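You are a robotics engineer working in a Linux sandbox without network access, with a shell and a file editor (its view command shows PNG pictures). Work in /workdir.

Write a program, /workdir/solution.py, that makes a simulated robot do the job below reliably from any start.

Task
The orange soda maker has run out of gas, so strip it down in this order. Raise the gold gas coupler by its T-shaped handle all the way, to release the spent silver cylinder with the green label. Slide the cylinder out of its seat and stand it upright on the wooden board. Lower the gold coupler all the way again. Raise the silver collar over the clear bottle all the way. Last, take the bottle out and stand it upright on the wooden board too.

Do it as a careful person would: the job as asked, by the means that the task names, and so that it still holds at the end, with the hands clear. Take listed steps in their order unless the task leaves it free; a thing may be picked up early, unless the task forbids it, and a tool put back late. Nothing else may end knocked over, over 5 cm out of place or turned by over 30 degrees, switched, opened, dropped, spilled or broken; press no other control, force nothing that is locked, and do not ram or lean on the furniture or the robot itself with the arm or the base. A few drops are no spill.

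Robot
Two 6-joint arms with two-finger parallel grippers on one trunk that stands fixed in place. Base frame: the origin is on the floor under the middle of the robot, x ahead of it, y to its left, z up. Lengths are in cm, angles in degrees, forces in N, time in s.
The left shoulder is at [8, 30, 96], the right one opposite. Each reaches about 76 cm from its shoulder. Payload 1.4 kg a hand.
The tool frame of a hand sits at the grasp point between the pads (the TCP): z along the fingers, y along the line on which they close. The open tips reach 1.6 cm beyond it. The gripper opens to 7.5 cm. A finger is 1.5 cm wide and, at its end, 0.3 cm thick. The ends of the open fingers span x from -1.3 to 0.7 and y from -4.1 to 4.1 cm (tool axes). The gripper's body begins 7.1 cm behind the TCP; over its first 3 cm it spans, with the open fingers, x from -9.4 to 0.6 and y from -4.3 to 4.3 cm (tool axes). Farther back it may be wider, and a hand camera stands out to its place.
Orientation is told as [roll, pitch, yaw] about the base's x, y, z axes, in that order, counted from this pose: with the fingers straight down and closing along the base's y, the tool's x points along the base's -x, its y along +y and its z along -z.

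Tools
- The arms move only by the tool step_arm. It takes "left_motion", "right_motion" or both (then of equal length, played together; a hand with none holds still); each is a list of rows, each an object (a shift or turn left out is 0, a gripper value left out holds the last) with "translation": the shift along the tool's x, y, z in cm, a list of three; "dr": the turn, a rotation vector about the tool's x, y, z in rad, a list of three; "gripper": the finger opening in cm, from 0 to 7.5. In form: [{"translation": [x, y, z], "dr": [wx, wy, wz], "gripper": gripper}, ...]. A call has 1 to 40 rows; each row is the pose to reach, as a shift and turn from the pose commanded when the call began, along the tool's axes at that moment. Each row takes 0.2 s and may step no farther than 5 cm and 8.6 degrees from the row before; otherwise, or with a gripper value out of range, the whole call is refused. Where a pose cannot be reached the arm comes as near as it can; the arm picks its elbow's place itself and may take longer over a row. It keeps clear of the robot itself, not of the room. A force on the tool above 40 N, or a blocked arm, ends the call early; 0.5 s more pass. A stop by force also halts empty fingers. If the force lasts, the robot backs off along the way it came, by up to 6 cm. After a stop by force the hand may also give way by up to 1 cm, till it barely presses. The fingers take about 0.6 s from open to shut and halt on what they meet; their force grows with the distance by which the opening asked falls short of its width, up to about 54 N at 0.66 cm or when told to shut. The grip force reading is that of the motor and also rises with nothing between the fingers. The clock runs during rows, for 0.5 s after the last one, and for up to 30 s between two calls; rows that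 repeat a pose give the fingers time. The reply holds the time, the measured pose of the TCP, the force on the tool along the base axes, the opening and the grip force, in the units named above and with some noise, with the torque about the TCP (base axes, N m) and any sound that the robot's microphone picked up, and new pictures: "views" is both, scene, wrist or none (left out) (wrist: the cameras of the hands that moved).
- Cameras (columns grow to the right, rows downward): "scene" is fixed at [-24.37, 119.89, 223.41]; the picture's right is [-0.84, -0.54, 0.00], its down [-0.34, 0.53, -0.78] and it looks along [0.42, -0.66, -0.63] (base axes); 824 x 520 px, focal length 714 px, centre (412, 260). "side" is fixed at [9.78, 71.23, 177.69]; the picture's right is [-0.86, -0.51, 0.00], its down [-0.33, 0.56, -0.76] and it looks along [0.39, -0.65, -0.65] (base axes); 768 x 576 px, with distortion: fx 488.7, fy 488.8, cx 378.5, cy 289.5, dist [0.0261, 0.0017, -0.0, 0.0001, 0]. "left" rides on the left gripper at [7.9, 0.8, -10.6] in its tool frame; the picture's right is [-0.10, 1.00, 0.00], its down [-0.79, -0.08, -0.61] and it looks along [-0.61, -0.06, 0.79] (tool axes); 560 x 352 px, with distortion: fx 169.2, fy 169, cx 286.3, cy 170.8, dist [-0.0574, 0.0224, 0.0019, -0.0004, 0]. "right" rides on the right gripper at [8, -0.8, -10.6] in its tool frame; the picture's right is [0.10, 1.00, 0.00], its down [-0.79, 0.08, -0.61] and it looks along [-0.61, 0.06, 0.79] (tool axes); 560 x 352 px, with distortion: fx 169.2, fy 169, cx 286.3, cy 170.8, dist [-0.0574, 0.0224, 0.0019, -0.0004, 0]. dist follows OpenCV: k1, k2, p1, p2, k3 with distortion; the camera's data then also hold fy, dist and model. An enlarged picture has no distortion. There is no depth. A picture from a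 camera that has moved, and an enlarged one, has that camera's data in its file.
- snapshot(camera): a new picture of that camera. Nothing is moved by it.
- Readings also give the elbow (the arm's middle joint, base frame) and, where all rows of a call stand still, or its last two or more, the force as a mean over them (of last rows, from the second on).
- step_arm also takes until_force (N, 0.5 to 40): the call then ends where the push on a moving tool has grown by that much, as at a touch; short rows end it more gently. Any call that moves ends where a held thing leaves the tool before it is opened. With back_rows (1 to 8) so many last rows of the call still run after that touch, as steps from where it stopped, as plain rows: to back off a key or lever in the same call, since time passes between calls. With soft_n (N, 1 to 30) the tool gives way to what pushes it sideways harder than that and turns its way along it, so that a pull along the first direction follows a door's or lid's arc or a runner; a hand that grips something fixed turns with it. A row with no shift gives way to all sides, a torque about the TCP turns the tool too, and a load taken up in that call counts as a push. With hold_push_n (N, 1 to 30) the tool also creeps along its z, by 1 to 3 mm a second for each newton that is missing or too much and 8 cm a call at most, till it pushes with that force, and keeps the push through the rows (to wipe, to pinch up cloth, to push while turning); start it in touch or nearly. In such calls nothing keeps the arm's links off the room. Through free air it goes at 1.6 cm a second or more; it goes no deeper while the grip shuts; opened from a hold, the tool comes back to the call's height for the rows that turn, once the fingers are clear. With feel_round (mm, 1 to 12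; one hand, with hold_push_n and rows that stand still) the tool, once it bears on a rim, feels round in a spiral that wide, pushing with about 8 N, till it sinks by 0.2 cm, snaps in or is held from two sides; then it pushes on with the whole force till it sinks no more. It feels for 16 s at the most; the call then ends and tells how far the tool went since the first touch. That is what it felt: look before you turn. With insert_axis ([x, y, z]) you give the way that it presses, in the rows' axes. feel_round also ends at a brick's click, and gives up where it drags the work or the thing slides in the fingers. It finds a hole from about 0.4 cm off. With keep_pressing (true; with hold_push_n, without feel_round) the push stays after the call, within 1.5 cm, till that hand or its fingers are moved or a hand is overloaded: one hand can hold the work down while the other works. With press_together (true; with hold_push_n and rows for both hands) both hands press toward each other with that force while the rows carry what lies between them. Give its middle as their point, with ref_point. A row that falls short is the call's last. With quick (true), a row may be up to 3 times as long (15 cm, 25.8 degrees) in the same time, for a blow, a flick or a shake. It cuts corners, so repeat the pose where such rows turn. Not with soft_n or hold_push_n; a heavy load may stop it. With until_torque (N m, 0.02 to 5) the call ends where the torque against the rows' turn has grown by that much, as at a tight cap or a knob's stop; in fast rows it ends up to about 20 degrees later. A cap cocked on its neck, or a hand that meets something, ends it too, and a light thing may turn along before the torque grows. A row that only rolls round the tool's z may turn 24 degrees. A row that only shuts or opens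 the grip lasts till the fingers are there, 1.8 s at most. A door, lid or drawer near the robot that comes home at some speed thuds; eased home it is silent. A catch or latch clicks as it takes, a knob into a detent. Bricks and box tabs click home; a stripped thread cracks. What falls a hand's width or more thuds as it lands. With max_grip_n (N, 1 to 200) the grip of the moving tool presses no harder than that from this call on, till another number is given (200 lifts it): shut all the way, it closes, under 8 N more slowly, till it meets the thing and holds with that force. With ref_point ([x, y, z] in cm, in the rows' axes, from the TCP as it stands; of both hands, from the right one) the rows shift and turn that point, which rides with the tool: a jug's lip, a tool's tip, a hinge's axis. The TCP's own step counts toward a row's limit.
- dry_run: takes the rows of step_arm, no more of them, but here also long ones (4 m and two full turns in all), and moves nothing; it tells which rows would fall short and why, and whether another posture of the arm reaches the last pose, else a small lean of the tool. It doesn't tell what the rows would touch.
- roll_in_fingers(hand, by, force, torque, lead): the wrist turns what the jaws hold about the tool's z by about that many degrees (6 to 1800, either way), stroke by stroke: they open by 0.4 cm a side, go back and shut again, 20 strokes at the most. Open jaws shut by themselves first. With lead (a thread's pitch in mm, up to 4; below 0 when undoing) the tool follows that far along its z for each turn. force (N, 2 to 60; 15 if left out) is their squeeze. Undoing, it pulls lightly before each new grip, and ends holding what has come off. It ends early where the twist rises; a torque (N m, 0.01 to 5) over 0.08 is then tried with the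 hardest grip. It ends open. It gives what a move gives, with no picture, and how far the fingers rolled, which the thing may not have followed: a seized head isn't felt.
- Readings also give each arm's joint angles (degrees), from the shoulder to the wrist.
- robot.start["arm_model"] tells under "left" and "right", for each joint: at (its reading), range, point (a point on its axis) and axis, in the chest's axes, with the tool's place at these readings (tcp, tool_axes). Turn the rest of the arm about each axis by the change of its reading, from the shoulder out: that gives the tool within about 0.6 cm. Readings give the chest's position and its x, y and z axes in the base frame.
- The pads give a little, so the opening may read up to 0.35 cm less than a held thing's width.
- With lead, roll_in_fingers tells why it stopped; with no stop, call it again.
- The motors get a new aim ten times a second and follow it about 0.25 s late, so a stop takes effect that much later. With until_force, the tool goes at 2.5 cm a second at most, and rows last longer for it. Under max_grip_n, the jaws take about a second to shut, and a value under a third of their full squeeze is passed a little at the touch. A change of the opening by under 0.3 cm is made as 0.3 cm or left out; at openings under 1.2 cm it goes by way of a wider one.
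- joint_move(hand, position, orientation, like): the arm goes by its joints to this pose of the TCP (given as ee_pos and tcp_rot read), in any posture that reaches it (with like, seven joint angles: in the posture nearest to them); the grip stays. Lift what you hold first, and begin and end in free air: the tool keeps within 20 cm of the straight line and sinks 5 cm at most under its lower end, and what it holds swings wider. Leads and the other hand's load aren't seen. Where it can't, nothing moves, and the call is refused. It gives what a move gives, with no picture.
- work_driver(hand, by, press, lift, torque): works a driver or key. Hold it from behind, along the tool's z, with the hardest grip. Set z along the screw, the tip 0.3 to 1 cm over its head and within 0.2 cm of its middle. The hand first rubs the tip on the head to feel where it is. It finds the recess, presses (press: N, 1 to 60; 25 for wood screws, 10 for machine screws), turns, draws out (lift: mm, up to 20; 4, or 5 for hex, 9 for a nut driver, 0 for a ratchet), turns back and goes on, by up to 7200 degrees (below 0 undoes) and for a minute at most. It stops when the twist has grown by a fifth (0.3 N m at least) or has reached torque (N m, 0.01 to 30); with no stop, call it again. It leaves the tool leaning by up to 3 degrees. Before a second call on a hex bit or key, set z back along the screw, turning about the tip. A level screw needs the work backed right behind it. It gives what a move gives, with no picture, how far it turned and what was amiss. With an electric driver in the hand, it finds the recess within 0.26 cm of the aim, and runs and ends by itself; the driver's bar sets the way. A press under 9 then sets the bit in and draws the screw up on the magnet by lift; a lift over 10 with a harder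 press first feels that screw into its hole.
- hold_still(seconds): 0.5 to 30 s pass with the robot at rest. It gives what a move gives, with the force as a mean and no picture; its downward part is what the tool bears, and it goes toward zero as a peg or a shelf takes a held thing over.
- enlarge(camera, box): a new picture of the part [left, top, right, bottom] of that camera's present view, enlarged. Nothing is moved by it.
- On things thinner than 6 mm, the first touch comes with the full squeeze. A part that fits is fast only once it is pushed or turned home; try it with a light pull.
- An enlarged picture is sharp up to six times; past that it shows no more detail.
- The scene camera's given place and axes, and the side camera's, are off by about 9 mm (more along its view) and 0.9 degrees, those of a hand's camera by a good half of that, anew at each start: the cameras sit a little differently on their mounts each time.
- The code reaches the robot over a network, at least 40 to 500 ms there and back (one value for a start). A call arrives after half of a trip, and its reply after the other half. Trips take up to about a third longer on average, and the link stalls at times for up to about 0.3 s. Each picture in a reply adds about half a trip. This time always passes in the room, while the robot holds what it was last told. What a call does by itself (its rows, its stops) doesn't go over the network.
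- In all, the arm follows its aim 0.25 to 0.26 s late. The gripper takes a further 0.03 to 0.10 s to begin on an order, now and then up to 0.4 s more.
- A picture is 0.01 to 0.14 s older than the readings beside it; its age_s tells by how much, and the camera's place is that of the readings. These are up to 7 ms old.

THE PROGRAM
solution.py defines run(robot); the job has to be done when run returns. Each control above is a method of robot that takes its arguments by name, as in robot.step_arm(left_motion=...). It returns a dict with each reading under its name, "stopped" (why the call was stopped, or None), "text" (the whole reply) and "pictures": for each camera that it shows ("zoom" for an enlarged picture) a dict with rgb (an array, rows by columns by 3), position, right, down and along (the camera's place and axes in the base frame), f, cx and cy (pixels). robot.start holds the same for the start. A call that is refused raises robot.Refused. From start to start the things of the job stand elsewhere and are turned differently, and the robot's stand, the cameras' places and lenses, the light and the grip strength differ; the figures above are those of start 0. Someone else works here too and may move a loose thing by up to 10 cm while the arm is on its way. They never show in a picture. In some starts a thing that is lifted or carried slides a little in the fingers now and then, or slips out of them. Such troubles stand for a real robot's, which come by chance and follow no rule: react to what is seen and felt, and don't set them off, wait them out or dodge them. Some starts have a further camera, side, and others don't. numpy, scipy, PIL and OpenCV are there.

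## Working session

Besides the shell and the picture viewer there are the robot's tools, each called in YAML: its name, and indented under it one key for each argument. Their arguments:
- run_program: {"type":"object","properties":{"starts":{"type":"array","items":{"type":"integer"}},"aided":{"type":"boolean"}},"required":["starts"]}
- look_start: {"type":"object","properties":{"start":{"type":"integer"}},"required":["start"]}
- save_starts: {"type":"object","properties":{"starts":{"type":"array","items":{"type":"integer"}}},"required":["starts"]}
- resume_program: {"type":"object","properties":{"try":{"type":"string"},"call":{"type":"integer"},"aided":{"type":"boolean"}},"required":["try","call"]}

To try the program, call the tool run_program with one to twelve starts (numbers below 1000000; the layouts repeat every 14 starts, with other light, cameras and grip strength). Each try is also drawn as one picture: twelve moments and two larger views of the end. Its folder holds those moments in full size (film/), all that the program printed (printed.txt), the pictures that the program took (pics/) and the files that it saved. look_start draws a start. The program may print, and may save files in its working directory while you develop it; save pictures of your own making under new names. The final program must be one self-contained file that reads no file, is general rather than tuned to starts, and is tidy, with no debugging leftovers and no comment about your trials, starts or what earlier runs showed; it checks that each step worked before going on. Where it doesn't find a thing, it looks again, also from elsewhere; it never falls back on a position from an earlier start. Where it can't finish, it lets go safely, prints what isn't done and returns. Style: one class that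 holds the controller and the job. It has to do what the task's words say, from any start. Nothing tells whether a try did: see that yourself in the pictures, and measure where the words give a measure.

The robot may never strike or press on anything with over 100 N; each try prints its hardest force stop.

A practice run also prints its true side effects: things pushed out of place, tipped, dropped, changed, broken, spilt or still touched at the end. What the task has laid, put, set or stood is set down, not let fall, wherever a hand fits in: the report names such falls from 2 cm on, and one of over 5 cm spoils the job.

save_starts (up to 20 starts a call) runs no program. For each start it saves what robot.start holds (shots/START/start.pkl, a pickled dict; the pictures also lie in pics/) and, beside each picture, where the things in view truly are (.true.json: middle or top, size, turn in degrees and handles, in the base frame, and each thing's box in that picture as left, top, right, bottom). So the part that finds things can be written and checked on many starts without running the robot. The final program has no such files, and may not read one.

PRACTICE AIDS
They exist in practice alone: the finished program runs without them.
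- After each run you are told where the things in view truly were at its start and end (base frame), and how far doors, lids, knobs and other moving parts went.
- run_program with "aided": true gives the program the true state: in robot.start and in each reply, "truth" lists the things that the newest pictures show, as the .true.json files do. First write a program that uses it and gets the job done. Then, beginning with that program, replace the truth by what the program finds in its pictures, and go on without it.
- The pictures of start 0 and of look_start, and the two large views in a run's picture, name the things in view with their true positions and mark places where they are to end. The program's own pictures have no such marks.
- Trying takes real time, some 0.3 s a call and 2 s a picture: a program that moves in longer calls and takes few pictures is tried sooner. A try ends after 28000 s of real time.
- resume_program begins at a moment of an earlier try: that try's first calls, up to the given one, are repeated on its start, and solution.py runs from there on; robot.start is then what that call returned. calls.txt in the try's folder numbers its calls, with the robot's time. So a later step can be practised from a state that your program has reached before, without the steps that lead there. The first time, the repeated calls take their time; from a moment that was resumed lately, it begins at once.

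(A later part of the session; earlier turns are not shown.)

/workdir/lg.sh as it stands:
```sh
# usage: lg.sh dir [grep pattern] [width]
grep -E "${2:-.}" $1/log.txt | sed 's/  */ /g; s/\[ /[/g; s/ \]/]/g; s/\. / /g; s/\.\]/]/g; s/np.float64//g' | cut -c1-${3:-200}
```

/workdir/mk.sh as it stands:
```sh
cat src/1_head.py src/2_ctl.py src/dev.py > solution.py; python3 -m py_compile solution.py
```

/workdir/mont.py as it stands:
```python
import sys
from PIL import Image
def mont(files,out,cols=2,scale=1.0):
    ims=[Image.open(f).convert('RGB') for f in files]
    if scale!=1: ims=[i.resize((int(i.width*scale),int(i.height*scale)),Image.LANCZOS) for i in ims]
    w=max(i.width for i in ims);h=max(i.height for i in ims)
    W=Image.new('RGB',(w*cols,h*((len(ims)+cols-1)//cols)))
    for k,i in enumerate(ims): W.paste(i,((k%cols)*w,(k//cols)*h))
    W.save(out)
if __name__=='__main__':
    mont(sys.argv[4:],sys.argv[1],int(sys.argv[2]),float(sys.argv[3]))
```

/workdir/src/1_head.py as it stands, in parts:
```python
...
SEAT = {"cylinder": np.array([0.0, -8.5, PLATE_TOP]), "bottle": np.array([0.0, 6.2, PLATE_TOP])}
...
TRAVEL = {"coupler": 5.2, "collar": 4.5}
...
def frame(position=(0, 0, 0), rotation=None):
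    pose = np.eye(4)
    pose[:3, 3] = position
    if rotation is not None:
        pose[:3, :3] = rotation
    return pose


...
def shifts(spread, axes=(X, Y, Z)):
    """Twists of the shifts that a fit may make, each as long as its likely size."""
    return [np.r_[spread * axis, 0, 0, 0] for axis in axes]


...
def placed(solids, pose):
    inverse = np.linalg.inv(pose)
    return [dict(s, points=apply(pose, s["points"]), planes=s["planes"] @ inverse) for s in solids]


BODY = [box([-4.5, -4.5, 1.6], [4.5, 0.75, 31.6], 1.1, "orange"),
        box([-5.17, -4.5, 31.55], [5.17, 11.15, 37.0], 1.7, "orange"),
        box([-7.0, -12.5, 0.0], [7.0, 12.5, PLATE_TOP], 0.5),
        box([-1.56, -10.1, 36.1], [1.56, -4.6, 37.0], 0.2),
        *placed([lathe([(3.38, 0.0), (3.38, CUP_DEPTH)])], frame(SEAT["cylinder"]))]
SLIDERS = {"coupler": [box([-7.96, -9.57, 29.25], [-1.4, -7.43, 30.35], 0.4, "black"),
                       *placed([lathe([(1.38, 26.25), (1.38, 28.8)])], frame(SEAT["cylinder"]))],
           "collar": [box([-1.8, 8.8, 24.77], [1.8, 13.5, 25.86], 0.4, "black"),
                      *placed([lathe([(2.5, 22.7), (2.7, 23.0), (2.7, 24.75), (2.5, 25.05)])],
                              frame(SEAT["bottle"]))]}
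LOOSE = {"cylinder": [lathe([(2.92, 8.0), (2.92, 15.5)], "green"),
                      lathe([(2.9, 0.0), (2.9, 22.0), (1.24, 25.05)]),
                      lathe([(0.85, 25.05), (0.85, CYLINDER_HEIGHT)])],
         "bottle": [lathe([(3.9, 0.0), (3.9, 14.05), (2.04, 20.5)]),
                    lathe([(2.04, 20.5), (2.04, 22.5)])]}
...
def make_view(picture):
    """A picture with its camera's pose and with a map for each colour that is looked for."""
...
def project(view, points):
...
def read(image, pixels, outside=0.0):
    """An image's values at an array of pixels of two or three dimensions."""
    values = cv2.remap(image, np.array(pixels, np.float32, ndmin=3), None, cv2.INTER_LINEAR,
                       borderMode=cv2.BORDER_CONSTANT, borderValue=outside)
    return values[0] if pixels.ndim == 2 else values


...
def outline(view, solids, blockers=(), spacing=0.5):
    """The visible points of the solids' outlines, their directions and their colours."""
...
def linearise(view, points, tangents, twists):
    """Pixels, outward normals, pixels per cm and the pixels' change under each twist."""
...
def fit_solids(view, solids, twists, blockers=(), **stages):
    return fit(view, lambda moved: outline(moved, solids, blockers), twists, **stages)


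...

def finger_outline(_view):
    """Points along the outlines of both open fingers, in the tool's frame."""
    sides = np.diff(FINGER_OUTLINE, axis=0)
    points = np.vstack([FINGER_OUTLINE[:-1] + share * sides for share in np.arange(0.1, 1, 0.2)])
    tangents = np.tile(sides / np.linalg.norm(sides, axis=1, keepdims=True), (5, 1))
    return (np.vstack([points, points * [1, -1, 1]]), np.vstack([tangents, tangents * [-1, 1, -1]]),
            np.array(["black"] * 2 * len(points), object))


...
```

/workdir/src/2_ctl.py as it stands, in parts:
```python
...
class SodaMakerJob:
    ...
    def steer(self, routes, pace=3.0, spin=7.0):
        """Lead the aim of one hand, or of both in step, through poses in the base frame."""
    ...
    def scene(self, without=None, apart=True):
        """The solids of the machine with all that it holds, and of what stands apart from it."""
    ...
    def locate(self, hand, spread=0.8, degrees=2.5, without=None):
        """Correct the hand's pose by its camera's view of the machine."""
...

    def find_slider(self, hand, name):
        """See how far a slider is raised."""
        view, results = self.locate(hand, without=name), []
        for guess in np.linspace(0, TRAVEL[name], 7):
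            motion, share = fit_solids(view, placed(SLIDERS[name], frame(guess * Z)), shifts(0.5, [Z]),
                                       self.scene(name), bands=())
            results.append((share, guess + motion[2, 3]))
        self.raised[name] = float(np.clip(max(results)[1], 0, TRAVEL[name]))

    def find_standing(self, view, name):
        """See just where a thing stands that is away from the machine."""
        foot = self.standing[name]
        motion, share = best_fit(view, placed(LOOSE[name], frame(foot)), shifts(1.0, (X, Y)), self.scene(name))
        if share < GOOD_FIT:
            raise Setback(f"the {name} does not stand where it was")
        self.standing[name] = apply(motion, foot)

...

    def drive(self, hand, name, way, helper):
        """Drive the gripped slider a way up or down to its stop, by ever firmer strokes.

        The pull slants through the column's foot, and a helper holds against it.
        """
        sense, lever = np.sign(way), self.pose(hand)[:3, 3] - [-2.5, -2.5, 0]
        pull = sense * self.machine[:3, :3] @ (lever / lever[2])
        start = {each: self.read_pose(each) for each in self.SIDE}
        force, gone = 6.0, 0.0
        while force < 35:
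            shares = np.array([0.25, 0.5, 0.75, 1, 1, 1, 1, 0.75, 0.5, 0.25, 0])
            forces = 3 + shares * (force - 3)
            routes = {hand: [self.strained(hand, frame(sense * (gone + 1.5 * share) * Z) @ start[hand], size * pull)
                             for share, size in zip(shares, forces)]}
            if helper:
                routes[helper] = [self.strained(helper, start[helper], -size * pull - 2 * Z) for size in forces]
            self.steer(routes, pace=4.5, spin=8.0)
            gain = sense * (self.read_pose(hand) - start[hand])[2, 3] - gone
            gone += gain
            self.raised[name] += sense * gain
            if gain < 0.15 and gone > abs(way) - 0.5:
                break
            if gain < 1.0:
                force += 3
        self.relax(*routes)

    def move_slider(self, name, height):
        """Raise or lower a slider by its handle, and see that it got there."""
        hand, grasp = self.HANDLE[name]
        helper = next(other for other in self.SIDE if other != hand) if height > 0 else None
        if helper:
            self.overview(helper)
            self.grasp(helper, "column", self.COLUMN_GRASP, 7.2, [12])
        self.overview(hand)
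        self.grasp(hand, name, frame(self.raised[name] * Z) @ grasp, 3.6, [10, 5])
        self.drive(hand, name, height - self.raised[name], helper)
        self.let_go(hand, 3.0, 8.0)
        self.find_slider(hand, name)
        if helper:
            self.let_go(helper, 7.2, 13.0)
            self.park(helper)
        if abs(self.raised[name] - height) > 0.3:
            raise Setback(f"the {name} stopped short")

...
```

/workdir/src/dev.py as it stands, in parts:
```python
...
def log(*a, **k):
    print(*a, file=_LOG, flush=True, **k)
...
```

```bash
cd /workdir && sh lg.sh runs/018_start1 . 175 | sed 's/cyl\[.*//' | sed -n '/>> drive/,$p' | grep -v '^ File\|^ [a-z~^]*[.^~(]' ; echo; sh lg.sh runs/018_start4 . 215 | sed 's/cyl\[.*//' | sed -n '/>> drive/,$p' | grep -v '^ File\|^ [a-z~^]*[.^~(]'
```

```text
>> drive right coupler 5.2 left @30
31 54s r n11 [-4.3 -8.6 29.9] [55 1 -90] lag [-0.4 -0.1 1.9] F[4 1 1] w1.14 | m[58 -9]t0 y0 cp 0.01 col 4.5 
31 54s l n11 [-3 -1.3 12.3] [1 0 0] lag [0 0.5 -3.6] F[1 -2 5] w5.31 | m[58 -9]t0 y0 cp 0.01 col 4.5 
32 57s r n11 [-4.2 -8.6 29.9] [55 1 -90] lag [-0.4 -0.1 2] F[4 0 1] w1.14 | m[58 -9]t0 y0 cp 0.02 col 4.5 
32 57s l n11 [-3.1 -1.3 12.3] [1 0 1] lag [0 0.5 -3.6] F[-1 1 3] w5.31 | m[58 -9]t0 y0 cp 0.02 col 4.5 
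33 60s r n11 [-4.2 -8.6 30.2] [55 0 -90] lag [-0.4 -0.1 1.7] F[4 0 -3] w1.14 | m[58 -9]t0 y0 cp 0.32 col 4.5 
33 60s l n11 [-3 -1.3 12.2] [1 -1 1] lag [0 0.5 -3.5] F[-6 7 2] w5.31 | m[58 -9]t0 y0 cp 0.32 col 4.5 
34 63s r n11 [-4.2 -8.6 30.8] [55 0 -90] lag [-0.5 -0.1 1.4] F[4 0 3] w1.17 | m[58 -9.1]t0 y0 cp 1.03 col 4.5 
34 63s l n11 [-3 -1.3 12.2] [1 -1 0] lag [-0 0.5 -3.5] F[-6 6 2] w5.31 | m[58 -9.1]t0 y0 cp 1.03 col 4.5 
35 67s r n11 [-4.1 -8.7 32] [54 -1 -90] lag [-0.6 -0 0.9] F[5 2 5] w1.17 | m[58.1 -9.1]t0 y0 cp 2.18 col 4.5 
35 67s l n11 [-3 -1.4 12.2] [1 -1 0] lag [-0 0.6 -3.6] F[-5 6 1] w5.31 | m[58.1 -9.1]t0 y0 cp 2.18 col 4.5 
36 70s r n11 [-4.1 -8.8 33.2] [54 -1 -90] lag [-0.6 0.1 0.8] F[7 2 5] w1.17 | m[58.1 -9.1]t0 y0 cp 3.42 col 4.5 
36 70s l n11 [-3 -1.4 12.2] [1 -1 0] lag [-0.1 0.6 -3.6] F[-6 5 2] w5.31 | m[58.1 -9.1]t0 y0 cp 3.42 col 4.5 
37 73s r n11 [-4.2 -8.8 34.9] [54 -1 -91] lag [-0.6 0.1 0.4] F[8 3 6] w1.17 | m[58 -9.1]t0 y0 cp 5.09 col 4.5 
37 73s l n11 [-3 -1.4 12.2] [1 -1 0] lag [-0 0.6 -3.6] F[-2 1 2] w5.31 | m[58 -9.1]t0 y0 cp 5.09 col 4.5 
38 76s r n12 [-4.2 -8.8 35] [54 1 -90] lag [-0.6 0.1 1.9] F[3 1 2] w1.14 | m[58 -9.2]t0 y1 cp 5.2 col 4.5 
38 76s l n12 [-3 -1.5 12.2] [1 -1 0] lag [-0 0.7 -3.5] F[-4 2 1] w5.31 | m[58 -9.2]t0 y1 cp 5.2 col 4.5 
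39 80s r n11 [-4.2 -9.1 35.1] [54 1 -90] lag [-0.6 0.4 2] F[3 1 1] w1.17 | m[58 -9.4]t0 y1 cp 5.2 col 4.5 
39 80s l n11 [-3 -1.7 12.2] [1 -1 0] lag [-0.1 0.9 -3.6] F[-1 -2 3] w5.28 | m[58 -9.4]t0 y1 cp 5.2 col 4.5 
40 82s r n3 [-4.2 -9.1 35] [54 1 -90] lag [-0 0 0.1] F[-3 0 -3] w1.14 | m[58 -9.5]t0 y1 cp 5.2 col 4.5 
40 82s l n3 [-3 -1.7 12.3] [1 -1 0] lag [0 0 -0.1] F[-3 4 0] w5.28 | m[58 -9.5]t0 y1 cp 5.2 col 4.5 
 done drive | m[58 -9.5]t0 y1 cp 5.2 col 4.5 
41 83s r n1 [-4.2 -9.1 35] [54 1 -90] lag [-0 0 0.1] F[-1 0 -1] w2.94 | m[58 -9.5]t0 y1 cp 5.2 col 4.5 
42 85s r n6 [-8.6 -15.4 35.3] [54 1 -90] lag [-0.3 -0.2 -0.1] F[5 0 3] w2.94 | m[58 -9.5]t0 y1 cp 5.2 col 4.5 
>> find_slider right coupler @42
43 86s r n1 [-8.6 -15.4 35.3] [54 1 -90] lag [-0.3 -0.1 -0.1] F[3 0 2] w2.94 | m[58 -9.5]t0 y1 cp 5.2 col 4.5 
 fit043_06 share 0.63 moved [0.1 -1.3 -0.1] [1.3 -0.6 1.4] 0.2s
 raised {'coupler': 3.986919527047938, 'collar': 0.0} | m[58 -9.5]t0 y1 cp 5.2 col 4.5 
44 88s l n1 [-3.1 -1.8 12.4] [1 -1 0] lag [0.1 0.1 -0.1] F[-1 2 -1] w7.20 | m[58 -9.5]t0 y1 cp 5.2 col 4.5 
45 91s l n9 [-15.7 -2.2 11.3] [1 0 0] lag [-0.2 0.3 0.7] F[4 -7 -2] w7.20 | m[58 -9.5]t0 y1 cp 5.2 col 4.5 
46 95s l n17 [-28.6 44.8 23.9] [-18 38 0] lag [-0 0 0.2] F[0 -3 -4] w7.20 | m[58 -9.5]t0 y1 cp 5.2 col 4.5 
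!! setback in move_slider the coupler stopped short
!! Traceback (most recent call last):
 try: Dev(robot).run()
 try: r = f(s, *a, **k)
 raise Setback(f"the {name} stopped short")
<run_path>.Setback: the coupler stopped short

>> drive right coupler 5.2 left @25
26 47s r n12 [-4.3 -8.9 30] [55 1 -90] lag [-0.6 -0.1 2.4] F[9 2 2] w1.15 | m[68 -4]t0 y0 cp 0.01 col 4.5 
26 47s l n12 [-3 -1.5 12.5] [1 -1 0] lag [-0 0.5 -4.4] F[-1 0 4] w5.32 | m[68 -4]t0 y0 cp 0.01 col 4.5 
27 50s r n11 [-4.3 -8.8 30] [55 1 -90] lag [-0.6 -0.2 2.5] F[9 2 2] w1.15 | m[68 -4]t0 y0 cp 0.02 col 4.5 
27 50s l n11 [-3 -1.5 12.5] [1 -1 0] lag [-0 0.5 -4.3] F[-8 6 2] w5.29 | m[68 -4]t0 y0 cp 0.02 col 4.5 
28 53s r n11 [-4.3 -8.8 30.3] [55 1 -90] lag [-0.6 -0.2 2.3] F[4 0 0] w1.15 | m[68.1 -4.1]t0 y0 cp 0.29 col 4.5 
28 53s l n11 [-2.9 -1.5 12.4] [1 -1 0] lag [-0 0.5 -4.3] F[-8 4 3] w5.29 | m[68.1 -4.1]t0 y0 cp 0.29 col 4.5 
29 56s r n11 [-4.3 -8.8 30.8] [54 0 -90] lag [-0.6 -0.2 2] F[1 0 0] w1.15 | m[68.1 -4.1]t0 y0 cp 0.91 col 4.5 
29 56s l n11 [-2.9 -1.6 12.5] [0 -2 0] lag [-0 0.6 -4.3] F[-7 4 2] w5.29 | m[68.1 -4.1]t0 y0 cp 0.91 col 4.5 
30 59s r n11 [-4.3 -9.1 32.2] [54 -1 -90] lag [-0.6 0.1 1.2] F[9 1 5] w1.15 | m[68.1 -4.3]t0 y0 cp 2.33 col 4.5 
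30 59s l n11 [-2.9 -1.8 12.4] [0 -2 0] lag [-0.1 0.8 -4.2] F[-9 7 2] w5.29 | m[68.1 -4.3]t0 y0 cp 2.33 col 4.5 
31 63s r n12 [-4.4 -9.3 34] [53 -1 -90] lag [-0.6 0.3 0.7] F[8 2 7] w1.18 | m[68.1 -4.6]t0 y0 cp 4.18 col 4.5 
31 63s l n12 [-2.9 -2 12.5] [0 -2 0] lag [-0.1 1 -4.3] F[-11 7 1] w5.29 | m[68.1 -4.6]t0 y0 cp 4.18 col 4.5 
32 66s r n12 [-4.4 -9.4 35.1] [54 0 -90] lag [-0.6 0.3 1.5] F[-1 0 0] w1.15 | m[68 -4.7]t0 y0 cp 5.2 col 4.5 
32 66s l n12 [-2.9 -2.1 12.4] [0 -3 1] lag [-0 1.1 -4.3] F[-4 2 1] w5.29 | m[68 -4.7]t0 y0 cp 5.2 col 4.5 
33 68s r n12 [-4.6 -9.4 35.2] [52 4 -91] lag [-0.5 0.4 2.4] F[-5 0 -8] w1.23 !! stopped in row 7 (right hand): the force on the tool passed its limit at 40 N (the readings are from after the stop); the commanded pos
33 68s l n12 [-3.1 -2.1 12.5] [-1 -5 1] lag [0.1 1.2 -4.4] F[-11 8 0] w5.29 !! stopped in row 7 (right hand): the force on the tool passed its limit at 40 N (the readings are from after the stop); the commanded pose
!! setback in drive stopped in row 7 (right hand): the force on the tool passed its limit at 40 N (the readings are from after the stop); the commanded pose is now the measured one
!! setback in move_slider stopped in row 7 (right hand): the force on the tool passed its limit at 40 N (the readings are from after the stop); the commanded pose is now the measured one
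!! Traceback (most recent call last):
 try: Dev(robot).run()
 try: r = f(s, *a, **k)
 try: r = f(s, *a, **k)
 raise Setback(reply["stopped"] or "a pose was out of reach")
<run_path>.Setback: stopped in row 7 (right hand): the force on the tool passed its limit at 40 N (the readings are from after the stop); the commanded pose is now the measured one
```

```bash
cd /workdir && python3 mont.py a.png 2 0.6 runs/018_start1/fit043_06.jpg runs/018_start1/fit0[01]*_0[345].jpg; ls runs/018_start1/*.jpg
```

```text
runs/018_start1/fit003_01.jpg
runs/018_start1/fit007_02.jpg
runs/018_start1/fit016_03.jpg
runs/018_start1/fit020_04.jpg
runs/018_start1/fit024_05.jpg
runs/018_start1/fit043_06.jpg
```

View /workdir/a.png

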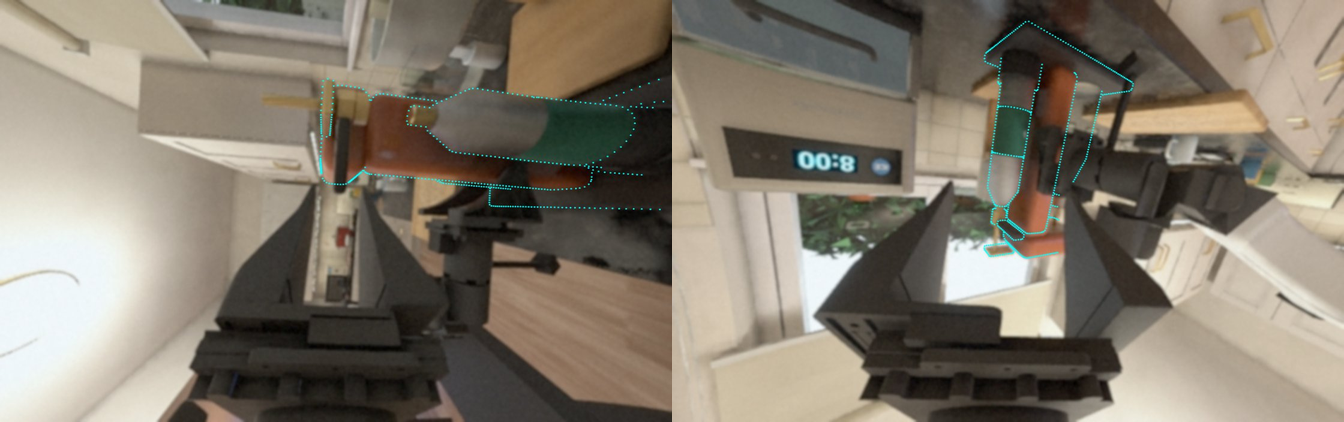

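```bash
cd /workdir && python3 - <<'EOF'
h=open('src/1_head.py').read()
h=h.replace('''def finger_outline(_view):''','''def contrast(view, solids, blockers, offsets):
    """How strongly the picture shows the solids' outline at each of some offsets from their place."""
    points, tangents, colours = outline(view, solids, blockers)
    if len(points) < 12:
        return np.zeros(len(offsets))
    normals = linearise(view, points, tangents, [])[1]
    pixels = project(view, (offsets[:, None] + points).reshape(-1, 3)).reshape(len(offsets), -1, 2)
    step = read(view["log"], pixels + 1.5 * normals) - read(view["log"], pixels - 1.5 * normals)
    strength = np.where(colours == "black", step.mean(axis=2) * np.sqrt(3), np.linalg.norm(step, axis=2))
    greenness = read(view["green"], pixels - 2.5 * normals) * (colours == "green")
    return (read(view["clear"], pixels) * (np.clip(strength, -0.5, 0.5) + greenness)).mean(axis=1)


def finger_outline(_view):''')
open('src/1_head.py','w').write(h)
EOF
cat > off.py <<'EOF'
exec(open('/workdir/src/1_head.py').read())
import pickle,glob,sys
np.set_printoptions(precision=2,suppress=True,linewidth=200)
def load(f,corrected=True):
    d=pickle.load(open(f,'rb')); v=make_view(d['pic']); v['pose']=np.linalg.inv(d['motion'])@d['pose'] if corrected else d['pose']; v['clear']=d['clear'].astype(np.float32); return v,d
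EOF
cat > t5.py <<'EOF'
from off import *
name='coupler'
for f in sorted(glob.glob('runs/01[28]_*/fit*.pkl')):
    v,d=load(f)
    if v['pose'][1,3]>-10: continue
    bl=BODY+placed(LOOSE['cylinder'],frame(SEAT['cylinder']))
    hs=np.linspace(-.4,5.6,31)
    c=np.array([contrast(v,placed(SLIDERS[name],frame(h*Z)),bl,np.zeros((1,3)))[0] for h in hs])
    b=hs[c.argmax()]; far=c[np.abs(hs-b)>.7].max()
    m,sh=fit_solids(v,placed(SLIDERS[name],frame(b*Z)),shifts(.3,[Z])+shifts(.15,(X,Y)),bl,bands=())
    print(f[5:],v['pose'][:3,3].round(),'best %.1f %.2f second %.2f fit %.2f share %.2f'%(b,c.max(),far,b+m[2,3],sh))
EOF
python3 t5.py
```

```text
012_start1/fit013_03.pkl [-33. -27.  16.] best 0.0 0.46 second 0.18 fit -0.05 share 0.80
012_start1/fit017_04.pkl [-11. -29.  32.] best -0.2 0.40 second 0.24 fit -0.09 share 0.68
012_start1/fit022_05.pkl [ -7. -25.  30.] best 0.0 0.44 second 0.24 fit -0.04 share 0.80
012_start1/fit039_06.pkl [ -8. -26.  36.] best 5.2 0.41 second 0.19 fit 5.21 share 0.57
012_start1/fit048_08.pkl [-12. -27.   7.] best 4.8 0.49 second 0.43 fit 5.12 share 0.47
012_start1/fit050_09.pkl [ -9. -23.   9.] best 4.6 0.49 second 0.44 fit 4.96 share 0.47
012_start1/fit081_10.pkl [-11. -24.  11.] best 5.0 0.09 second 0.06 fit 4.71 share 0.25
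018_start1/fit016_03.pkl [-33. -27.  16.] best 0.0 0.46 second 0.22 fit -0.01 share 0.80
018_start1/fit020_04.pkl [-11. -29.  32.] best -0.2 0.40 second 0.24 fit -0.17 share 0.67
018_start1/fit024_05.pkl [ -6. -25.  30.] best 0.0 0.47 second 0.22 fit -0.02 share 0.85
018_start1/fit043_06.pkl [ -9. -26.  36.] best 5.2 0.38 second 0.19 fit 5.22 share 0.74
018_start4/fit014_03.pkl [-33. -26.  19.] best 0.2 0.41 second 0.14 fit 0.07 share 0.81
018_start4/fit019_04.pkl [-10. -30.  31.] best 0.0 0.42 second 0.22 fit 0.00 share 0.80
018_start4/fit022_05.pkl [ -7. -26.  30.] best 0.0 0.44 second 0.23 fit 0.00 share 0.88
```

```bash
cd /workdir && python3 - <<'EOF'
s=open('src/2_ctl.py').read()
def cut(s,a,b,new=''):
    i=s.index(a); j=s.index(b,i) if b else len(s)
    return s[:i]+new+s[j:]
s=cut(s,'    def find_slider','    def find_standing','''    def find_slider(self, hand, name, spread=0.8):
        """See how far a slider is raised."""
        view, heights = self.locate(hand, spread, without=name), np.linspace(0, TRAVEL[name], 25)
        guess = heights[np.argmax(contrast(view, SLIDERS[name], self.scene(name), heights[:, None] * Z))]
        motion, _ = fit_solids(view, placed(SLIDERS[name], frame(guess * Z)), shifts(0.3, [Z]) + shifts(0.15, (X, Y)),
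                               self.scene(name), bands=())
        self.raised[name] = float(np.clip(guess + motion[2, 3], 0, TRAVEL[name]))

''')
s=s.replace('''        guess = heights[np.argmax(contrast(view, SLIDERS[name], self.scene(name), heights[:, None] * Z))]
''','''        guess = max(heights, key=lambda height: contrast(view, placed(SLIDERS[name], frame(height * Z)),
                                                         self.scene(name), np.zeros((1, 3)))[0])
''')
s=s.replace("        while force < 35:\n","        while force < 35 and gone < abs(way) - 0.1:\n")
s=s.replace('''            self.steer(routes, pace=4.5, spin=8.0)
''','''            try:
                self.steer(routes, pace=4.5, spin=8.0)
            except Setback:
                break
''')
s=s.replace("            if gain < 0.15 and gone > abs(way) - 0.5:","            if gain < 0.2 and gone > abs(way) - 0.4:")
s=s.replace("            self.raised[name] += sense * gain\n","")
s=s.replace("def drive(self, hand, name, way, helper)","def drive(self, hand, way, helper)").replace("self.drive(hand, name, height","self.drive(hand, height")
open('src/2_ctl.py','w').write(s)
EOF
sh mk.sh; cat > lg.sh <<'EOF'
# usage: lg.sh dir [grep pattern] [width]
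grep -E "${2:-.}" $1/log.txt | grep -v '^  File\|^    [a-z~^]*[.^~(:]\|^    raise\|^    return\|Traceback' | sed 's/  */ /g; s/\[ /[/g; s/ \]/]/g; s/\. / /g; s/\.\]/]/g; s/np.float64//g; s/; the commanded pose is now the measured one//' | cut -c1-${3:-200}
EOF
```

```text
(no output)
```

run_program:
  starts: [1,4]
  aided: true

```text
start 1: the program ran to its end; ended at 351 s after 176 calls; force stops 0; side effects: none; picture: runs/019_start1/film.png
truly, at the start (base frame, cm): gas coupler middle [55.7, -17.5, 121.3], slid to -0.0 (shut 0.0, open 5.2); gas cylinder middle [58.0, -17.5, 106.2], turned 180.0 degrees; wooden board middle [56.6, 26.9, 92.1], turned 179.0 degrees; soda maker collar middle [58.0, -1.6, 116.6], slid to 4.5 (shut 0.0, open 4.5); soda bottle middle [58.0, -2.8, 103.8], turned 180.0 degrees; dish cloth middle [53.2, -53.2, 91.1], its own corners [[43.8, -43.4, 91.1], [43.3, -62.1, 91.1], [62.1, -62.7, 91.1], [62.6, -44.1, 91.1]], 100% lying open; cutlery drawer middle [65.7, 23.0, 77.1], slid to 0.0 (shut 0.0, open 41.0); candle drawer middle [65.4, -42.0, 76.9], slid to 0.0 (shut 0.0, open 41.0); ice drawer middle [68.0, -43.0, 95.5], slid to 0.0 (shut 0.0, open 14.0); soda maker middle [58.0, -9.0, 109.5], turned 180.0 degrees; ice button middle [62.5, -37.0, 113.0], slid to -0.0 (shut 0.0, open 0.2); milk jug middle [60.3, 52.1, 96.0], turned -80.0 degrees; wrapping drawer middle [65.7, 23.0, 61.2], slid to 0.0 (shut 0.0, open 41.0)
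truly, at the end (base frame, cm): gas coupler middle [56.0, -17.6, 121.3], slid to -0.0 (shut 0.0, open 5.2); gas cylinder middle [67.8, 32.2, 106.8], turned -146.0 degrees; wooden board middle [56.6, 26.9, 92.1], turned 179.0 degrees; soda maker collar middle [57.3, -1.6, 120.8], slid to 0.3 (shut 0.0, open 4.5); soda bottle middle [57.4, -2.8, 103.8], turned -176.0 degrees; fizz button middle [57.4, -4.0, 128.3], slid to -0.0 (shut 0.0, open 0.2); soda maker middle [57.8, -9.0, 109.5], turned -176.0 degrees; old filter cartridge middle [78.0, -8.0, 116.9], turned -90.0 degrees; ice button middle [62.5, -37.0, 113.0], slid to -0.0 (shut 0.0, open 0.2); dish cloth middle [53.2, -53.2, 91.1], its own corners [[43.8, -43.4, 91.1], [43.3, -62.1, 91.1], [62.1, -62.7, 91.1], [62.6, -44.1, 91.1]], 100% lying open; water filter middle [78.5, -8.0, 106.0], turned -90.0 degrees; water jug middle [85.6, 11.2, 98.5], turned -70.0 degrees; new filter cartridge middle [84.0, 4.5, 96.7], turned -90.0 degrees; ice drawer middle [68.0, -43.0, 95.5], slid to 0.0 (shut 0.0, open 14.0)
truly, parts that move: gas coupler slides from 0 (shut) to 52 (open) mm: -0 at the start, -0 to 52 on the way, -0 at the end; soda maker collar slides from 0 (shut) to 45 (open) mm: 45 at the start, 2.9 to 45 on the way, 3 at the end; cutlery drawer slides from 0 (shut) to 410 (open) mm: 0 at the start, 0 to 0 on the way, 0 at the end; candle drawer slides from 0 (shut) to 410 (open) mm: 0 at the start, 0 to 0 on the way, 0 at the end; ice drawer slides from 0 (shut) to 140 (open) mm: 0 at the start, 0 to 0 on the way, 0 at the end; ice button slides from 0 (shut) to 2 (open) mm: -0 at the start, -0 to -0 on the way, -0 at the end; wrapping drawer slides from 0 (shut) to 410 (open) mm: 0 at the start, 0 to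 0 on the way, 0 at the end; fizz button slides from 0 (shut) to 2 (open) mm: -0 at the start, -0 to -0 on the way, -0 at the end

start 4: the program ran to its end; ended at 311 s after 173 calls; force stops 0; side effects: none; picture: runs/019_start4/film.png
truly, at the start (base frame, cm): gas coupler middle [65.7, -12.5, 121.3], slid to -0.0 (shut 0.0, open 5.2); gas cylinder middle [68.0, -12.5, 106.2], turned 180.0 degrees; wooden board middle [67.7, 29.8, 92.1], turned 179.0 degrees; soda maker collar middle [68.0, 3.4, 116.6], slid to 4.5 (shut 0.0, open 4.5); soda bottle middle [68.0, 2.2, 103.8], turned 180.0 degrees; dish cloth middle [63.2, -48.2, 91.1], its own corners [[53.8, -38.4, 91.1], [53.3, -57.1, 91.1], [72.1, -57.7, 91.1], [72.6, -39.1, 91.1]], 100% lying open; cutlery drawer middle [75.7, 28.0, 77.1], slid to 0.0 (shut 0.0, open 41.0); candle drawer middle [75.4, -37.0, 76.9], slid to 0.0 (shut 0.0, open 41.0); ice drawer middle [78.0, -38.0, 95.5], slid to 0.0 (shut 0.0, open 14.0); ice button middle [72.5, -32.0, 113.0], slid to -0.0 (shut 0.0, open 0.2); milk jug middle [70.3, 57.1, 96.0], turned -80.0 degrees; soda maker middle [68.0, -4.0, 109.5], turned 180.0 degrees
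truly, at the end (base frame, cm): gas coupler middle [66.0, -12.2, 121.3], slid to -0.0 (shut 0.0, open 5.2); gas cylinder middle [67.8, 37.3, 106.8], turned -158.0 degrees; wooden board middle [67.7, 29.8, 92.1], turned 179.0 degrees; soda maker collar middle [68.2, 3.8, 120.9], slid to 0.18 (shut 0.0, open 4.5); soda bottle middle [68.2, 2.5, 103.8], turned -179.0 degrees; fizz button middle [68.2, 1.3, 128.3], slid to -0.0 (shut 0.0, open 0.2); soda maker middle [68.2, -3.7, 109.5], turned -179.0 degrees; old filter cartridge middle [88.0, -3.0, 116.9], turned -90.0 degrees; water filter middle [88.5, -3.0, 106.0], turned -90.0 degrees; water jug middle [95.6, 16.2, 98.5], turned -70.0 degrees; new filter cartridge middle [94.0, 9.5, 96.7], turned -90.0 degrees; dish cloth middle [63.2, -48.2, 91.1], its own corners [[53.8, -38.4, 91.1], [53.3, -57.1, 91.1], [72.1, -57.7, 91.1], [72.6, -39.1, 91.1]], 100% lying open; ice button middle [72.5, -32.0, 113.0], slid to -0.0 (shut 0.0, open 0.2)
truly, parts that move: gas coupler slides from 0 (shut) to 52 (open) mm: -0 at the start, -0 to 52 on the way, -0 at the end; soda maker collar slides from 0 (shut) to 45 (open) mm: 45 at the start, 1.7 to 45 on the way, 1.8 at the end; cutlery drawer slides from 0 (shut) to 410 (open) mm: 0 at the start, 0 to 0 on the way, 0 at the end; candle drawer slides from 0 (shut) to 410 (open) mm: 0 at the start, 0 to 0 on the way, 0 at the end; ice drawer slides from 0 (shut) to 140 (open) mm: 0 at the start, 0 to 0 on the way, 0 at the end; ice button slides from 0 (shut) to 2 (open) mm: -0 at the start, -0 to -0 on the way, -0 at the end; fizz button slides from 0 (shut) to 2 (open) mm: -0 at the start, -0 to -0 on the way, -0 at the end; froth button slides from 0 (shut) to 2 (open)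 mm: -0 at the start, -0 to -0 on the way, -0 at the end
```

```bash
cd /workdir && for d in runs/019_start1 runs/019_start4; do sh lg.sh $d '^[^0-9]|!!' 175 | sed -n '/done drive/,$p'; echo; done
```

```text
 done drive | m[57.9 -9.5]t0 y1 cp 5.2 col 4.5 cyl[0.1 -8.5 1.6]t0 bot[-0.1 6.2 1.5]t0
>> find_slider right coupler @40
 fit041_06 share 0.64 moved [-0.1 -1.3 -0] [1.3 -0.6 0.8] 0.2s
 raised {'coupler': 5.2, 'collar': 0.0} | m[57.9 -9.5]t0 y1 cp 5.2 col 4.5 cyl[0.1 -8.5 1.6]t0 bot[-0.1 6.2 1.5]t0
>> unseat_cylinder @44
>> pick right cylinder 56.927585768025594 7.5 @45
>> grasp right cylinder 7.5 @45
 fit051_07 share 0.45 moved [-0.3 1.9 0.9] [-1.1 1.8 -1.9] 0.3s
 fit056_08 share 0.55 moved [-0.2 -0.8 -0.1] [-2.2 0.1 0.2] 0.2s
 fit061_09 share 0.98 moved [-0.1 -0 -0.1] [0.1 -0.2 -0] 0.1s
 done pick [0.2 -8.6 1.5] | m[57.9 -9.5]t0 y1 cp 5.2 col 4.5 cyl[0.1 -8.5 1.6]t0 bot[-0.1 6.2 1.5]t0
 done hop [-9 -17.1 4.1] | m[57.8 -9.6]t0 y0 cp 5.2 col 4.5 cyl[-8.7 -16.7 4]t3 bot[0 6.2 1.5]t0
 done hop [-9.5 -17.2 3.8] | m[57.8 -9.6]t0 y0 cp 5.2 col 4.5 cyl[-8.8 -16.8 3.6]t4 bot[0 6.2 1.5]t0
 done hop [-8.7 -17.2 3.4] | m[57.8 -9.6]t0 y0 cp 5.2 col 4.5 cyl[-8.5 -16.9 3.3]t2 bot[0 6.2 1.5]t0
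 done weigh {'cylinder': 13.0, 'bottle': 1.0} [-8.7 -17.2 3.4] | m[57.8 -9.6]t0 y0 cp 5.2 col 4.5 cyl[-8.5 -16.9 3.3]t2 bot[0 6.2 1.5]t0
 fit069_10 share 0.88 moved [0 -0 -0] [1.1 -0.6 -0] 0.0s
 done hop [-12 6.9 -0] | m[57.8 -9.6]t0 y0 cp 5.2 col 4.5 cyl[-11.3 7.6 -0]t1 bot[0 6.2 1.5]t0
>> release right 0.0 65 @70
 fit071_11 share 0.95 moved [0.1 0.1 0.2] [-0.6 -0.1 0] 0.0s
 done hop [-11.9 6.9 0.2] | m[57.8 -9.6]t0 y0 cp 5.2 col 4.5 cyl[-11.5 7.5 -0]t0 bot[0 6.2 1.5]t0
 done release | m[57.8 -9.6]t0 y0 cp 5.2 col 4.5 cyl[-11.5 7.5 -0]t0 bot[0 6.2 1.5]t0
 fit078_12 share 0.77 moved [0.4 -2.1 -0.5] [-0 -2.2 -1.3] 0.2s
 board [-3.45 37.98] 180 0.7480169677734375 [-1.2 36.5] 179.0
>> pick left cylinder -68.42221492778316 7.5 @78
>> grasp left cylinder 7.5 @78
 fit082_13 share 0.75 moved [-0.8 0.9 -0.2] [-0.4 -1.3 1.3] 0.2s
 fit082_14 share 0.56 moved [-0.5 1.5 0] [0 0 0] 0.1s
 standing [-12.4 8.4 0] | m[57.8 -9.6]t0 y0 cp 5.2 col 4.5 cyl[-11.5 7.5 -0]t0 bot[0 6.2 1.5]t0
 fit086_15 share 0.80 moved [0.1 0.4 0.1] [-0.4 0.3 0.3] 0.1s
 fit086_16 share 0.62 moved [0.1 0.1 0] [0 0 0] 0.1s
 standing [-12.3 8.5 0] | m[57.8 -9.6]t0 y0 cp 5.2 col 4.5 cyl[-11.5 7.5 -0]t0 bot[0 6.2 1.5]t0
 fit091_17 share 0.89 moved [0.2 -0.4 0.5] [1 1.1 -0] 0.0s
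 done pick [-12.3 8.4 0.5] | m[57.8 -9.6]t0 y0 cp 5.2 col 4.5 cyl[-11.5 7.5 -0]t0 bot[0 6.2 1.5]t0
 done hop [8.4 43 2.5] | m[57.8 -9.6]t0 y0 cp 5.2 col 4.5 cyl[10.1 42 2.2]t1 bot[0 6.2 1.5]t0
>> release left 2.2 -43.729490159203884 @92
 fit093_18 share 0.94 moved [0 -0.1 0.1] [1.7 1.4 -0] 0.1s
 done hop [8.4 43.4 2.7] | m[57.8 -9.6]t0 y0 cp 5.2 col 4.5 cyl[9.7 42 2.3]t1 bot[0 6.2 1.5]t0
 done release | m[57.8 -9.6]t0 y0 cp 5.2 col 4.5 cyl[10 41.8 2.2]t0 bot[0 6.2 1.5]t0
 fit099_19 share 0.63 moved [-3.5 -0.3 0.2] [-1.1 2.8 1.9] 0.2s
 board [0.98 35.45] 176 0.4489795918367347 [-1.2 36.5] 179.0
 fit100_20 share 0.62 moved [-0.4 -0.1 0.2] [0.1 0.2 0.6] 0.2s
 fit100_21 share 0.84 moved [5.5 -3.6 0] [0 0 0] 0.1s
 standing [13.9 39.8 2.2] | m[57.8 -9.6]t0 y0 cp 5.2 col 4.5 cyl[10 41.8 2.2]t0 bot[0 6.2 1.5]t0
>> move_slider coupler 0.0 @100
 fit102_22 share 0.54 moved [1.4 -0.4 1.4] [-1.2 2.9 5.4] 0.2s
>> grasp right coupler 3.6 @102
 fit106_23 share 0.54 moved [-0.7 0.5 -2.2] [2.8 0.7 6.4] 0.2s
 fit109_24 share 0.67 moved [0 0.3 -0] [-0.1 0.7 -0.2] 0.2s
>> drive right -5.2 @113
 done drive | m[57.9 -9.6]t0 y1 cp 0.0 col 4.5 cyl[9.9 41.8 2.2]t0 bot[-0.1 6.2 1.5]t0
>> find_slider right coupler @123
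 fit124_25 share 0.60 moved [-0 -0.5 0.1] [0.3 -0.7 0.8] 0.2s
 raised {'coupler': 0.0, 'collar': 0.0} | m[57.9 -9.6]t0 y1 cp 0.0 col 4.5 cyl[9.9 41.8 2.2]t0 bot[-0.1 6.2 1.5]t0
>> move_slider collar 4.5 @125
 fit127_26 share 0.62 moved [1 -0 0.7] [-2 3.6 2.9] 0.2s
>> grasp right column 7.2 @127
 fit133_27 share 0.57 moved [-1 -0.4 0.5] [-0.3 0.9 0.1] 0.2s
 fit142_28 share 0.63 moved [3.9 0.1 0.4] [-0.3 0.6 -2.9] 0.3s
>> grasp left collar 3.6 @142
 fit147_29 share 0.57 moved [-0.7 -0.4 -1.4] [-2.9 -1.1 0.3] 0.2s
 fit152_30 share 0.62 moved [0.1 0.1 0.5] [1.1 -0.2 0] 0.2s
>> drive left 4.5 right @156
167 338s l n19 [-1 13.8 30] [-54 6 91] lag [1 -0.1 2.4] F[-15 5 -11] w1.26 !! stopped in row 10 (left hand): the arm was blocked | m[57.6 -8.6]t0 y4 cp -0.0 col 0.3 cyl[10.2 4
167 338s r n19 [-3.1 -0.9 12.3] [2 -7 1] lag [-0.3 -2 -3.2] F[-2 0 3] w5.31 !! stopped in row 10 (left hand): the arm was blocked | m[57.6 -8.6]t0 y4 cp -0.0 col 0.3 cyl[10.2 
 done drive | m[57.8 -8.9]t0 y4 cp -0.0 col 0.29 cyl[10 41.1 2.1]t0 bot[-0.4 6.2 1.6]t0
>> find_slider left collar @170
 fit171_31 share 0.56 moved [-0.3 0.4 0.5] [3.2 0.4 0.8] 0.2s
 raised {'coupler': 0.0, 'collar': 3.526635305908817} | m[57.8 -9]t0 y4 cp -0.0 col 0.3 cyl[10 41.2 2.2]t0 bot[-0.4 6.2 1.5]t0
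!! setback in move_slider the collar stopped short
 ~~~~~~~~~~~~~~^^
 ~^^^^^^^^^^^^
<run_path>.Setback: the collar stopped short

 done drive | m[68 -4.5]t0 y0 cp 5.2 col 4.5 cyl[-0.1 -8.5 1.6]t0 bot[0 6.2 1.5]t0
>> find_slider right coupler @38
 fit039_06 share 0.66 moved [-0.3 -1.2 -0.1] [1.1 -0.4 -0.1] 0.2s
 raised {'coupler': 5.2, 'collar': 0.0} | m[68 -4.5]t0 y0 cp 5.2 col 4.5 cyl[-0.1 -8.5 1.6]t0 bot[0 6.2 1.5]t0
>> unseat_cylinder @42
>> pick right cylinder 59.02606371719068 7.5 @43
>> grasp right cylinder 7.5 @43
 fit047_07 share 0.70 moved [0.6 -0 0.4] [-2.5 1.4 0.5] 0.2s
 fit052_08 share 0.64 moved [-0.1 0.3 -0] [0.6 -0.7 -0.2] 0.2s
 fit057_09 share 0.96 moved [-0.1 -0.2 -0.3] [1.4 -0.6 -0] 0.0s
 done pick [0.2 -8.4 1.3] | m[68 -4.5]t0 y0 cp 5.2 col 4.5 cyl[-0.1 -8.5 1.6]t0 bot[0 6.2 1.5]t0
 done hop [-9.2 -17.4 4] | m[67.9 -4.5]t0 y-1 cp 5.2 col 4.5 cyl[-8.7 -17.3 4]t2 bot[0.1 6.2 1.5]t0
 done hop [-9.4 -17.5 4.4] | m[67.9 -4.5]t0 y-1 cp 5.2 col 4.5 cyl[-8.8 -17.3 4.3]t3 bot[0.1 6.2 1.5]t0
 done hop [-8.9 -17.5 3.7] | m[67.9 -4.5]t0 y-1 cp 5.2 col 4.5 cyl[-8.7 -17.4 3.6]t1 bot[0.1 6.2 1.5]t0
 done weigh {'cylinder': 12.5, 'bottle': 1.0} [-8.9 -17.5 3.7] | m[67.9 -4.5]t0 y-1 cp 5.2 col 4.5 cyl[-8.7 -17.4 3.6]t1 bot[0.1 6.2 1.5]t0
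 fit065_10 share 0.95 moved [-0.1 -0.2 -0.4] [4 -1.9 -0.1] 0.1s
 done hop [-12.7 6.7 -0.1] | m[67.9 -4.5]t0 y-1 cp 5.2 col 4.5 cyl[-12.3 7 0.2]t8 bot[0.1 6.2 1.5]t0
>> release right 0.0 65 @66
 fit067_11 share 0.93 moved [-0.2 -0 0.1] [-1.5 -0.4 0.2] 0.0s
 done hop [-12.8 6.3 -0.1] | m[67.9 -4.5]t0 y-1 cp 5.2 col 4.5 cyl[-12.8 6.5 0.2]t5 bot[0.1 6.2 1.5]t0
 done release | m[67.9 -4.5]t0 y-1 cp 5.2 col 4.5 cyl[-13.4 5.5 -0]t0 bot[0.1 6.2 1.5]t0
 fit074_12 share 0.69 moved [1.9 -0.5 -1] [-0.4 -0.9 -2.3] 0.2s
 board [-2.41 35.69] 0 0.5179530164930556 [-0.2 34.3] 179.0
>> pick left cylinder -59.373101272673196 7.5 @74
>> grasp left cylinder 7.5 @74
 fit078_13 share 0.74 moved [-0.5 -0.7 1.3] [-0.5 -1.1 0.1] 0.2s
 fit078_14 share 0.49 moved [-1.9 -0.6 0] [0 0 0] 0.1s
 standing [-14.7 5.6 0] | m[67.9 -4.5]t0 y-1 cp 5.2 col 4.5 cyl[-13.4 5.5 -0]t0 bot[0.1 6.2 1.5]t0
 fit083_15 share 0.70 moved [-0.5 0.5 -0.1] [-0.6 -0.2 0.7] 0.2s
 fit083_16 share 0.49 moved [-0.1 0.2 0] [0 0 0] 0.1s
 standing [-14.7 5.8 0] | m[67.9 -4.5]t0 y-1 cp 5.2 col 4.5 cyl[-13.4 5.5 -0]t0 bot[0.1 6.2 1.5]t0
 fit089_17 share 0.93 moved [-0.1 0.1 0.1] [1.2 1.9 -0] 0.1s
 done pick [-15.3 6.1 0.1] | m[67.9 -4.5]t0 y-1 cp 5.2 col 4.5 cyl[-13.3 5.5 -0]t0 bot[0.1 6.2 1.5]t0
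 done hop [-2.1 42.2 2.6] | m[67.9 -4.5]t0 y-1 cp 5.2 col 4.5 cyl[-0.4 42.2 2.3]t2 bot[0.1 6.2 1.5]t0
>> release left 2.2 -39.56628775121262 @90
 fit091_18 share 0.95 moved [0 -0 -0.4] [0.8 0.3 0] 0.0s
 done hop [-2 42.3 2.4] | m[67.9 -4.5]t0 y-1 cp 5.2 col 4.5 cyl[-0.7 42.1 2.3]t3 bot[0.1 6.2 1.5]t0
 done release | m[67.9 -4.5]t0 y-1 cp 5.2 col 4.5 cyl[-0.1 41.8 2.2]t0 bot[0.1 6.2 1.5]t0
 fit097_19 share 0.68 moved [1 0.2 -0.4] [0.2 2.4 -0.4] 0.2s
 board [-3.05 35.47] 1 0.48900509304470485 [-0.2 34.3] 179.0
 fit098_20 share 0.68 moved [0.3 0.2 0.1] [0 0.2 -0.5] 0.2s
 fit098_21 share 0.93 moved [-0.6 0.5 0] [0 0 0] 0.1s
 standing [-2.6 42.7 2.2] | m[67.9 -4.5]t0 y-1 cp 5.2 col 4.5 cyl[-0.1 41.8 2.2]t0 bot[0.1 6.2 1.5]t0
>> move_slider coupler 0.0 @98
 fit100_22 share 0.57 moved [0.1 0.4 -0.5] [0.9 -0.4 0] 0.2s
>> grasp right coupler 3.6 @100
 fit106_23 share 0.65 moved [-0.6 -0.3 0.1] [0.2 -0.3 0.9] 0.2s
 fit109_24 share 0.69 moved [0.1 0.4 0.1] [-0.5 0.2 -0] 0.2s
>> drive right -5.2 @116
 done drive | m[68.1 -4.5]t0 y0 cp 0.0 col 4.5 cyl[-0.3 41.8 2.2]t0 bot[0 6.2 1.7]t0
>> find_slider right coupler @125
 fit126_25 share 0.66 moved [0.4 0.3 0.2] [-0.7 0.3 0.3] 0.2s
 raised {'coupler': 0.0, 'collar': 0.0} | m[68.1 -4.5]t0 y0 cp 0.0 col 4.5 cyl[-0.3 41.8 2.2]t0 bot[0 6.2 1.5]t0
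>> move_slider collar 4.5 @127
 fit129_26 share 0.62 moved [0.9 -0.3 -0.5] [0.2 0.4 -0.2] 0.2s
>> grasp right column 7.2 @129
 fit135_27 share 0.65 moved [-0.5 -0.4 0.4] [-0.1 1.3 -0.5] 0.3s
 fit141_28 share 0.51 moved [-1.2 0.2 0.1] [0.5 -0.5 0.3] 0.3s
>> grasp left collar 3.6 @141
 fit147_29 share 0.61 moved [-0.9 -0.6 -0.9] [-2.6 0.3 -0.4] 0.2s
 fit152_30 share 0.64 moved [-0.2 -0.1 0.4] [0.8 -0.3 0.1] 0.2s
>> drive left 4.5 right @157
 done drive | m[68.3 -3.6]t1 y1 cp -0.0 col 0.17 cyl[-0.5 40.9 2.1]t0 bot[-0.1 6.1 1.6]t1
>> find_slider left collar @167
 fit168_31 share 0.63 moved [0.3 0.8 0.1] [0.4 0.5 0.2] 0.2s
 raised {'coupler': 0.0, 'collar': 4.038083986080778} | m[68.3 -3.7]t0 y1 cp -0.0 col 0.18 cyl[-0.5 41 2.2]t0 bot[-0.1 6.2 1.7]t0
!! setback in move_slider the collar stopped short
 ~~~~~~~~~~~~~~^^
 ~^^^^^^^^^^^^
<run_path>.Setback: the collar stopped short
```

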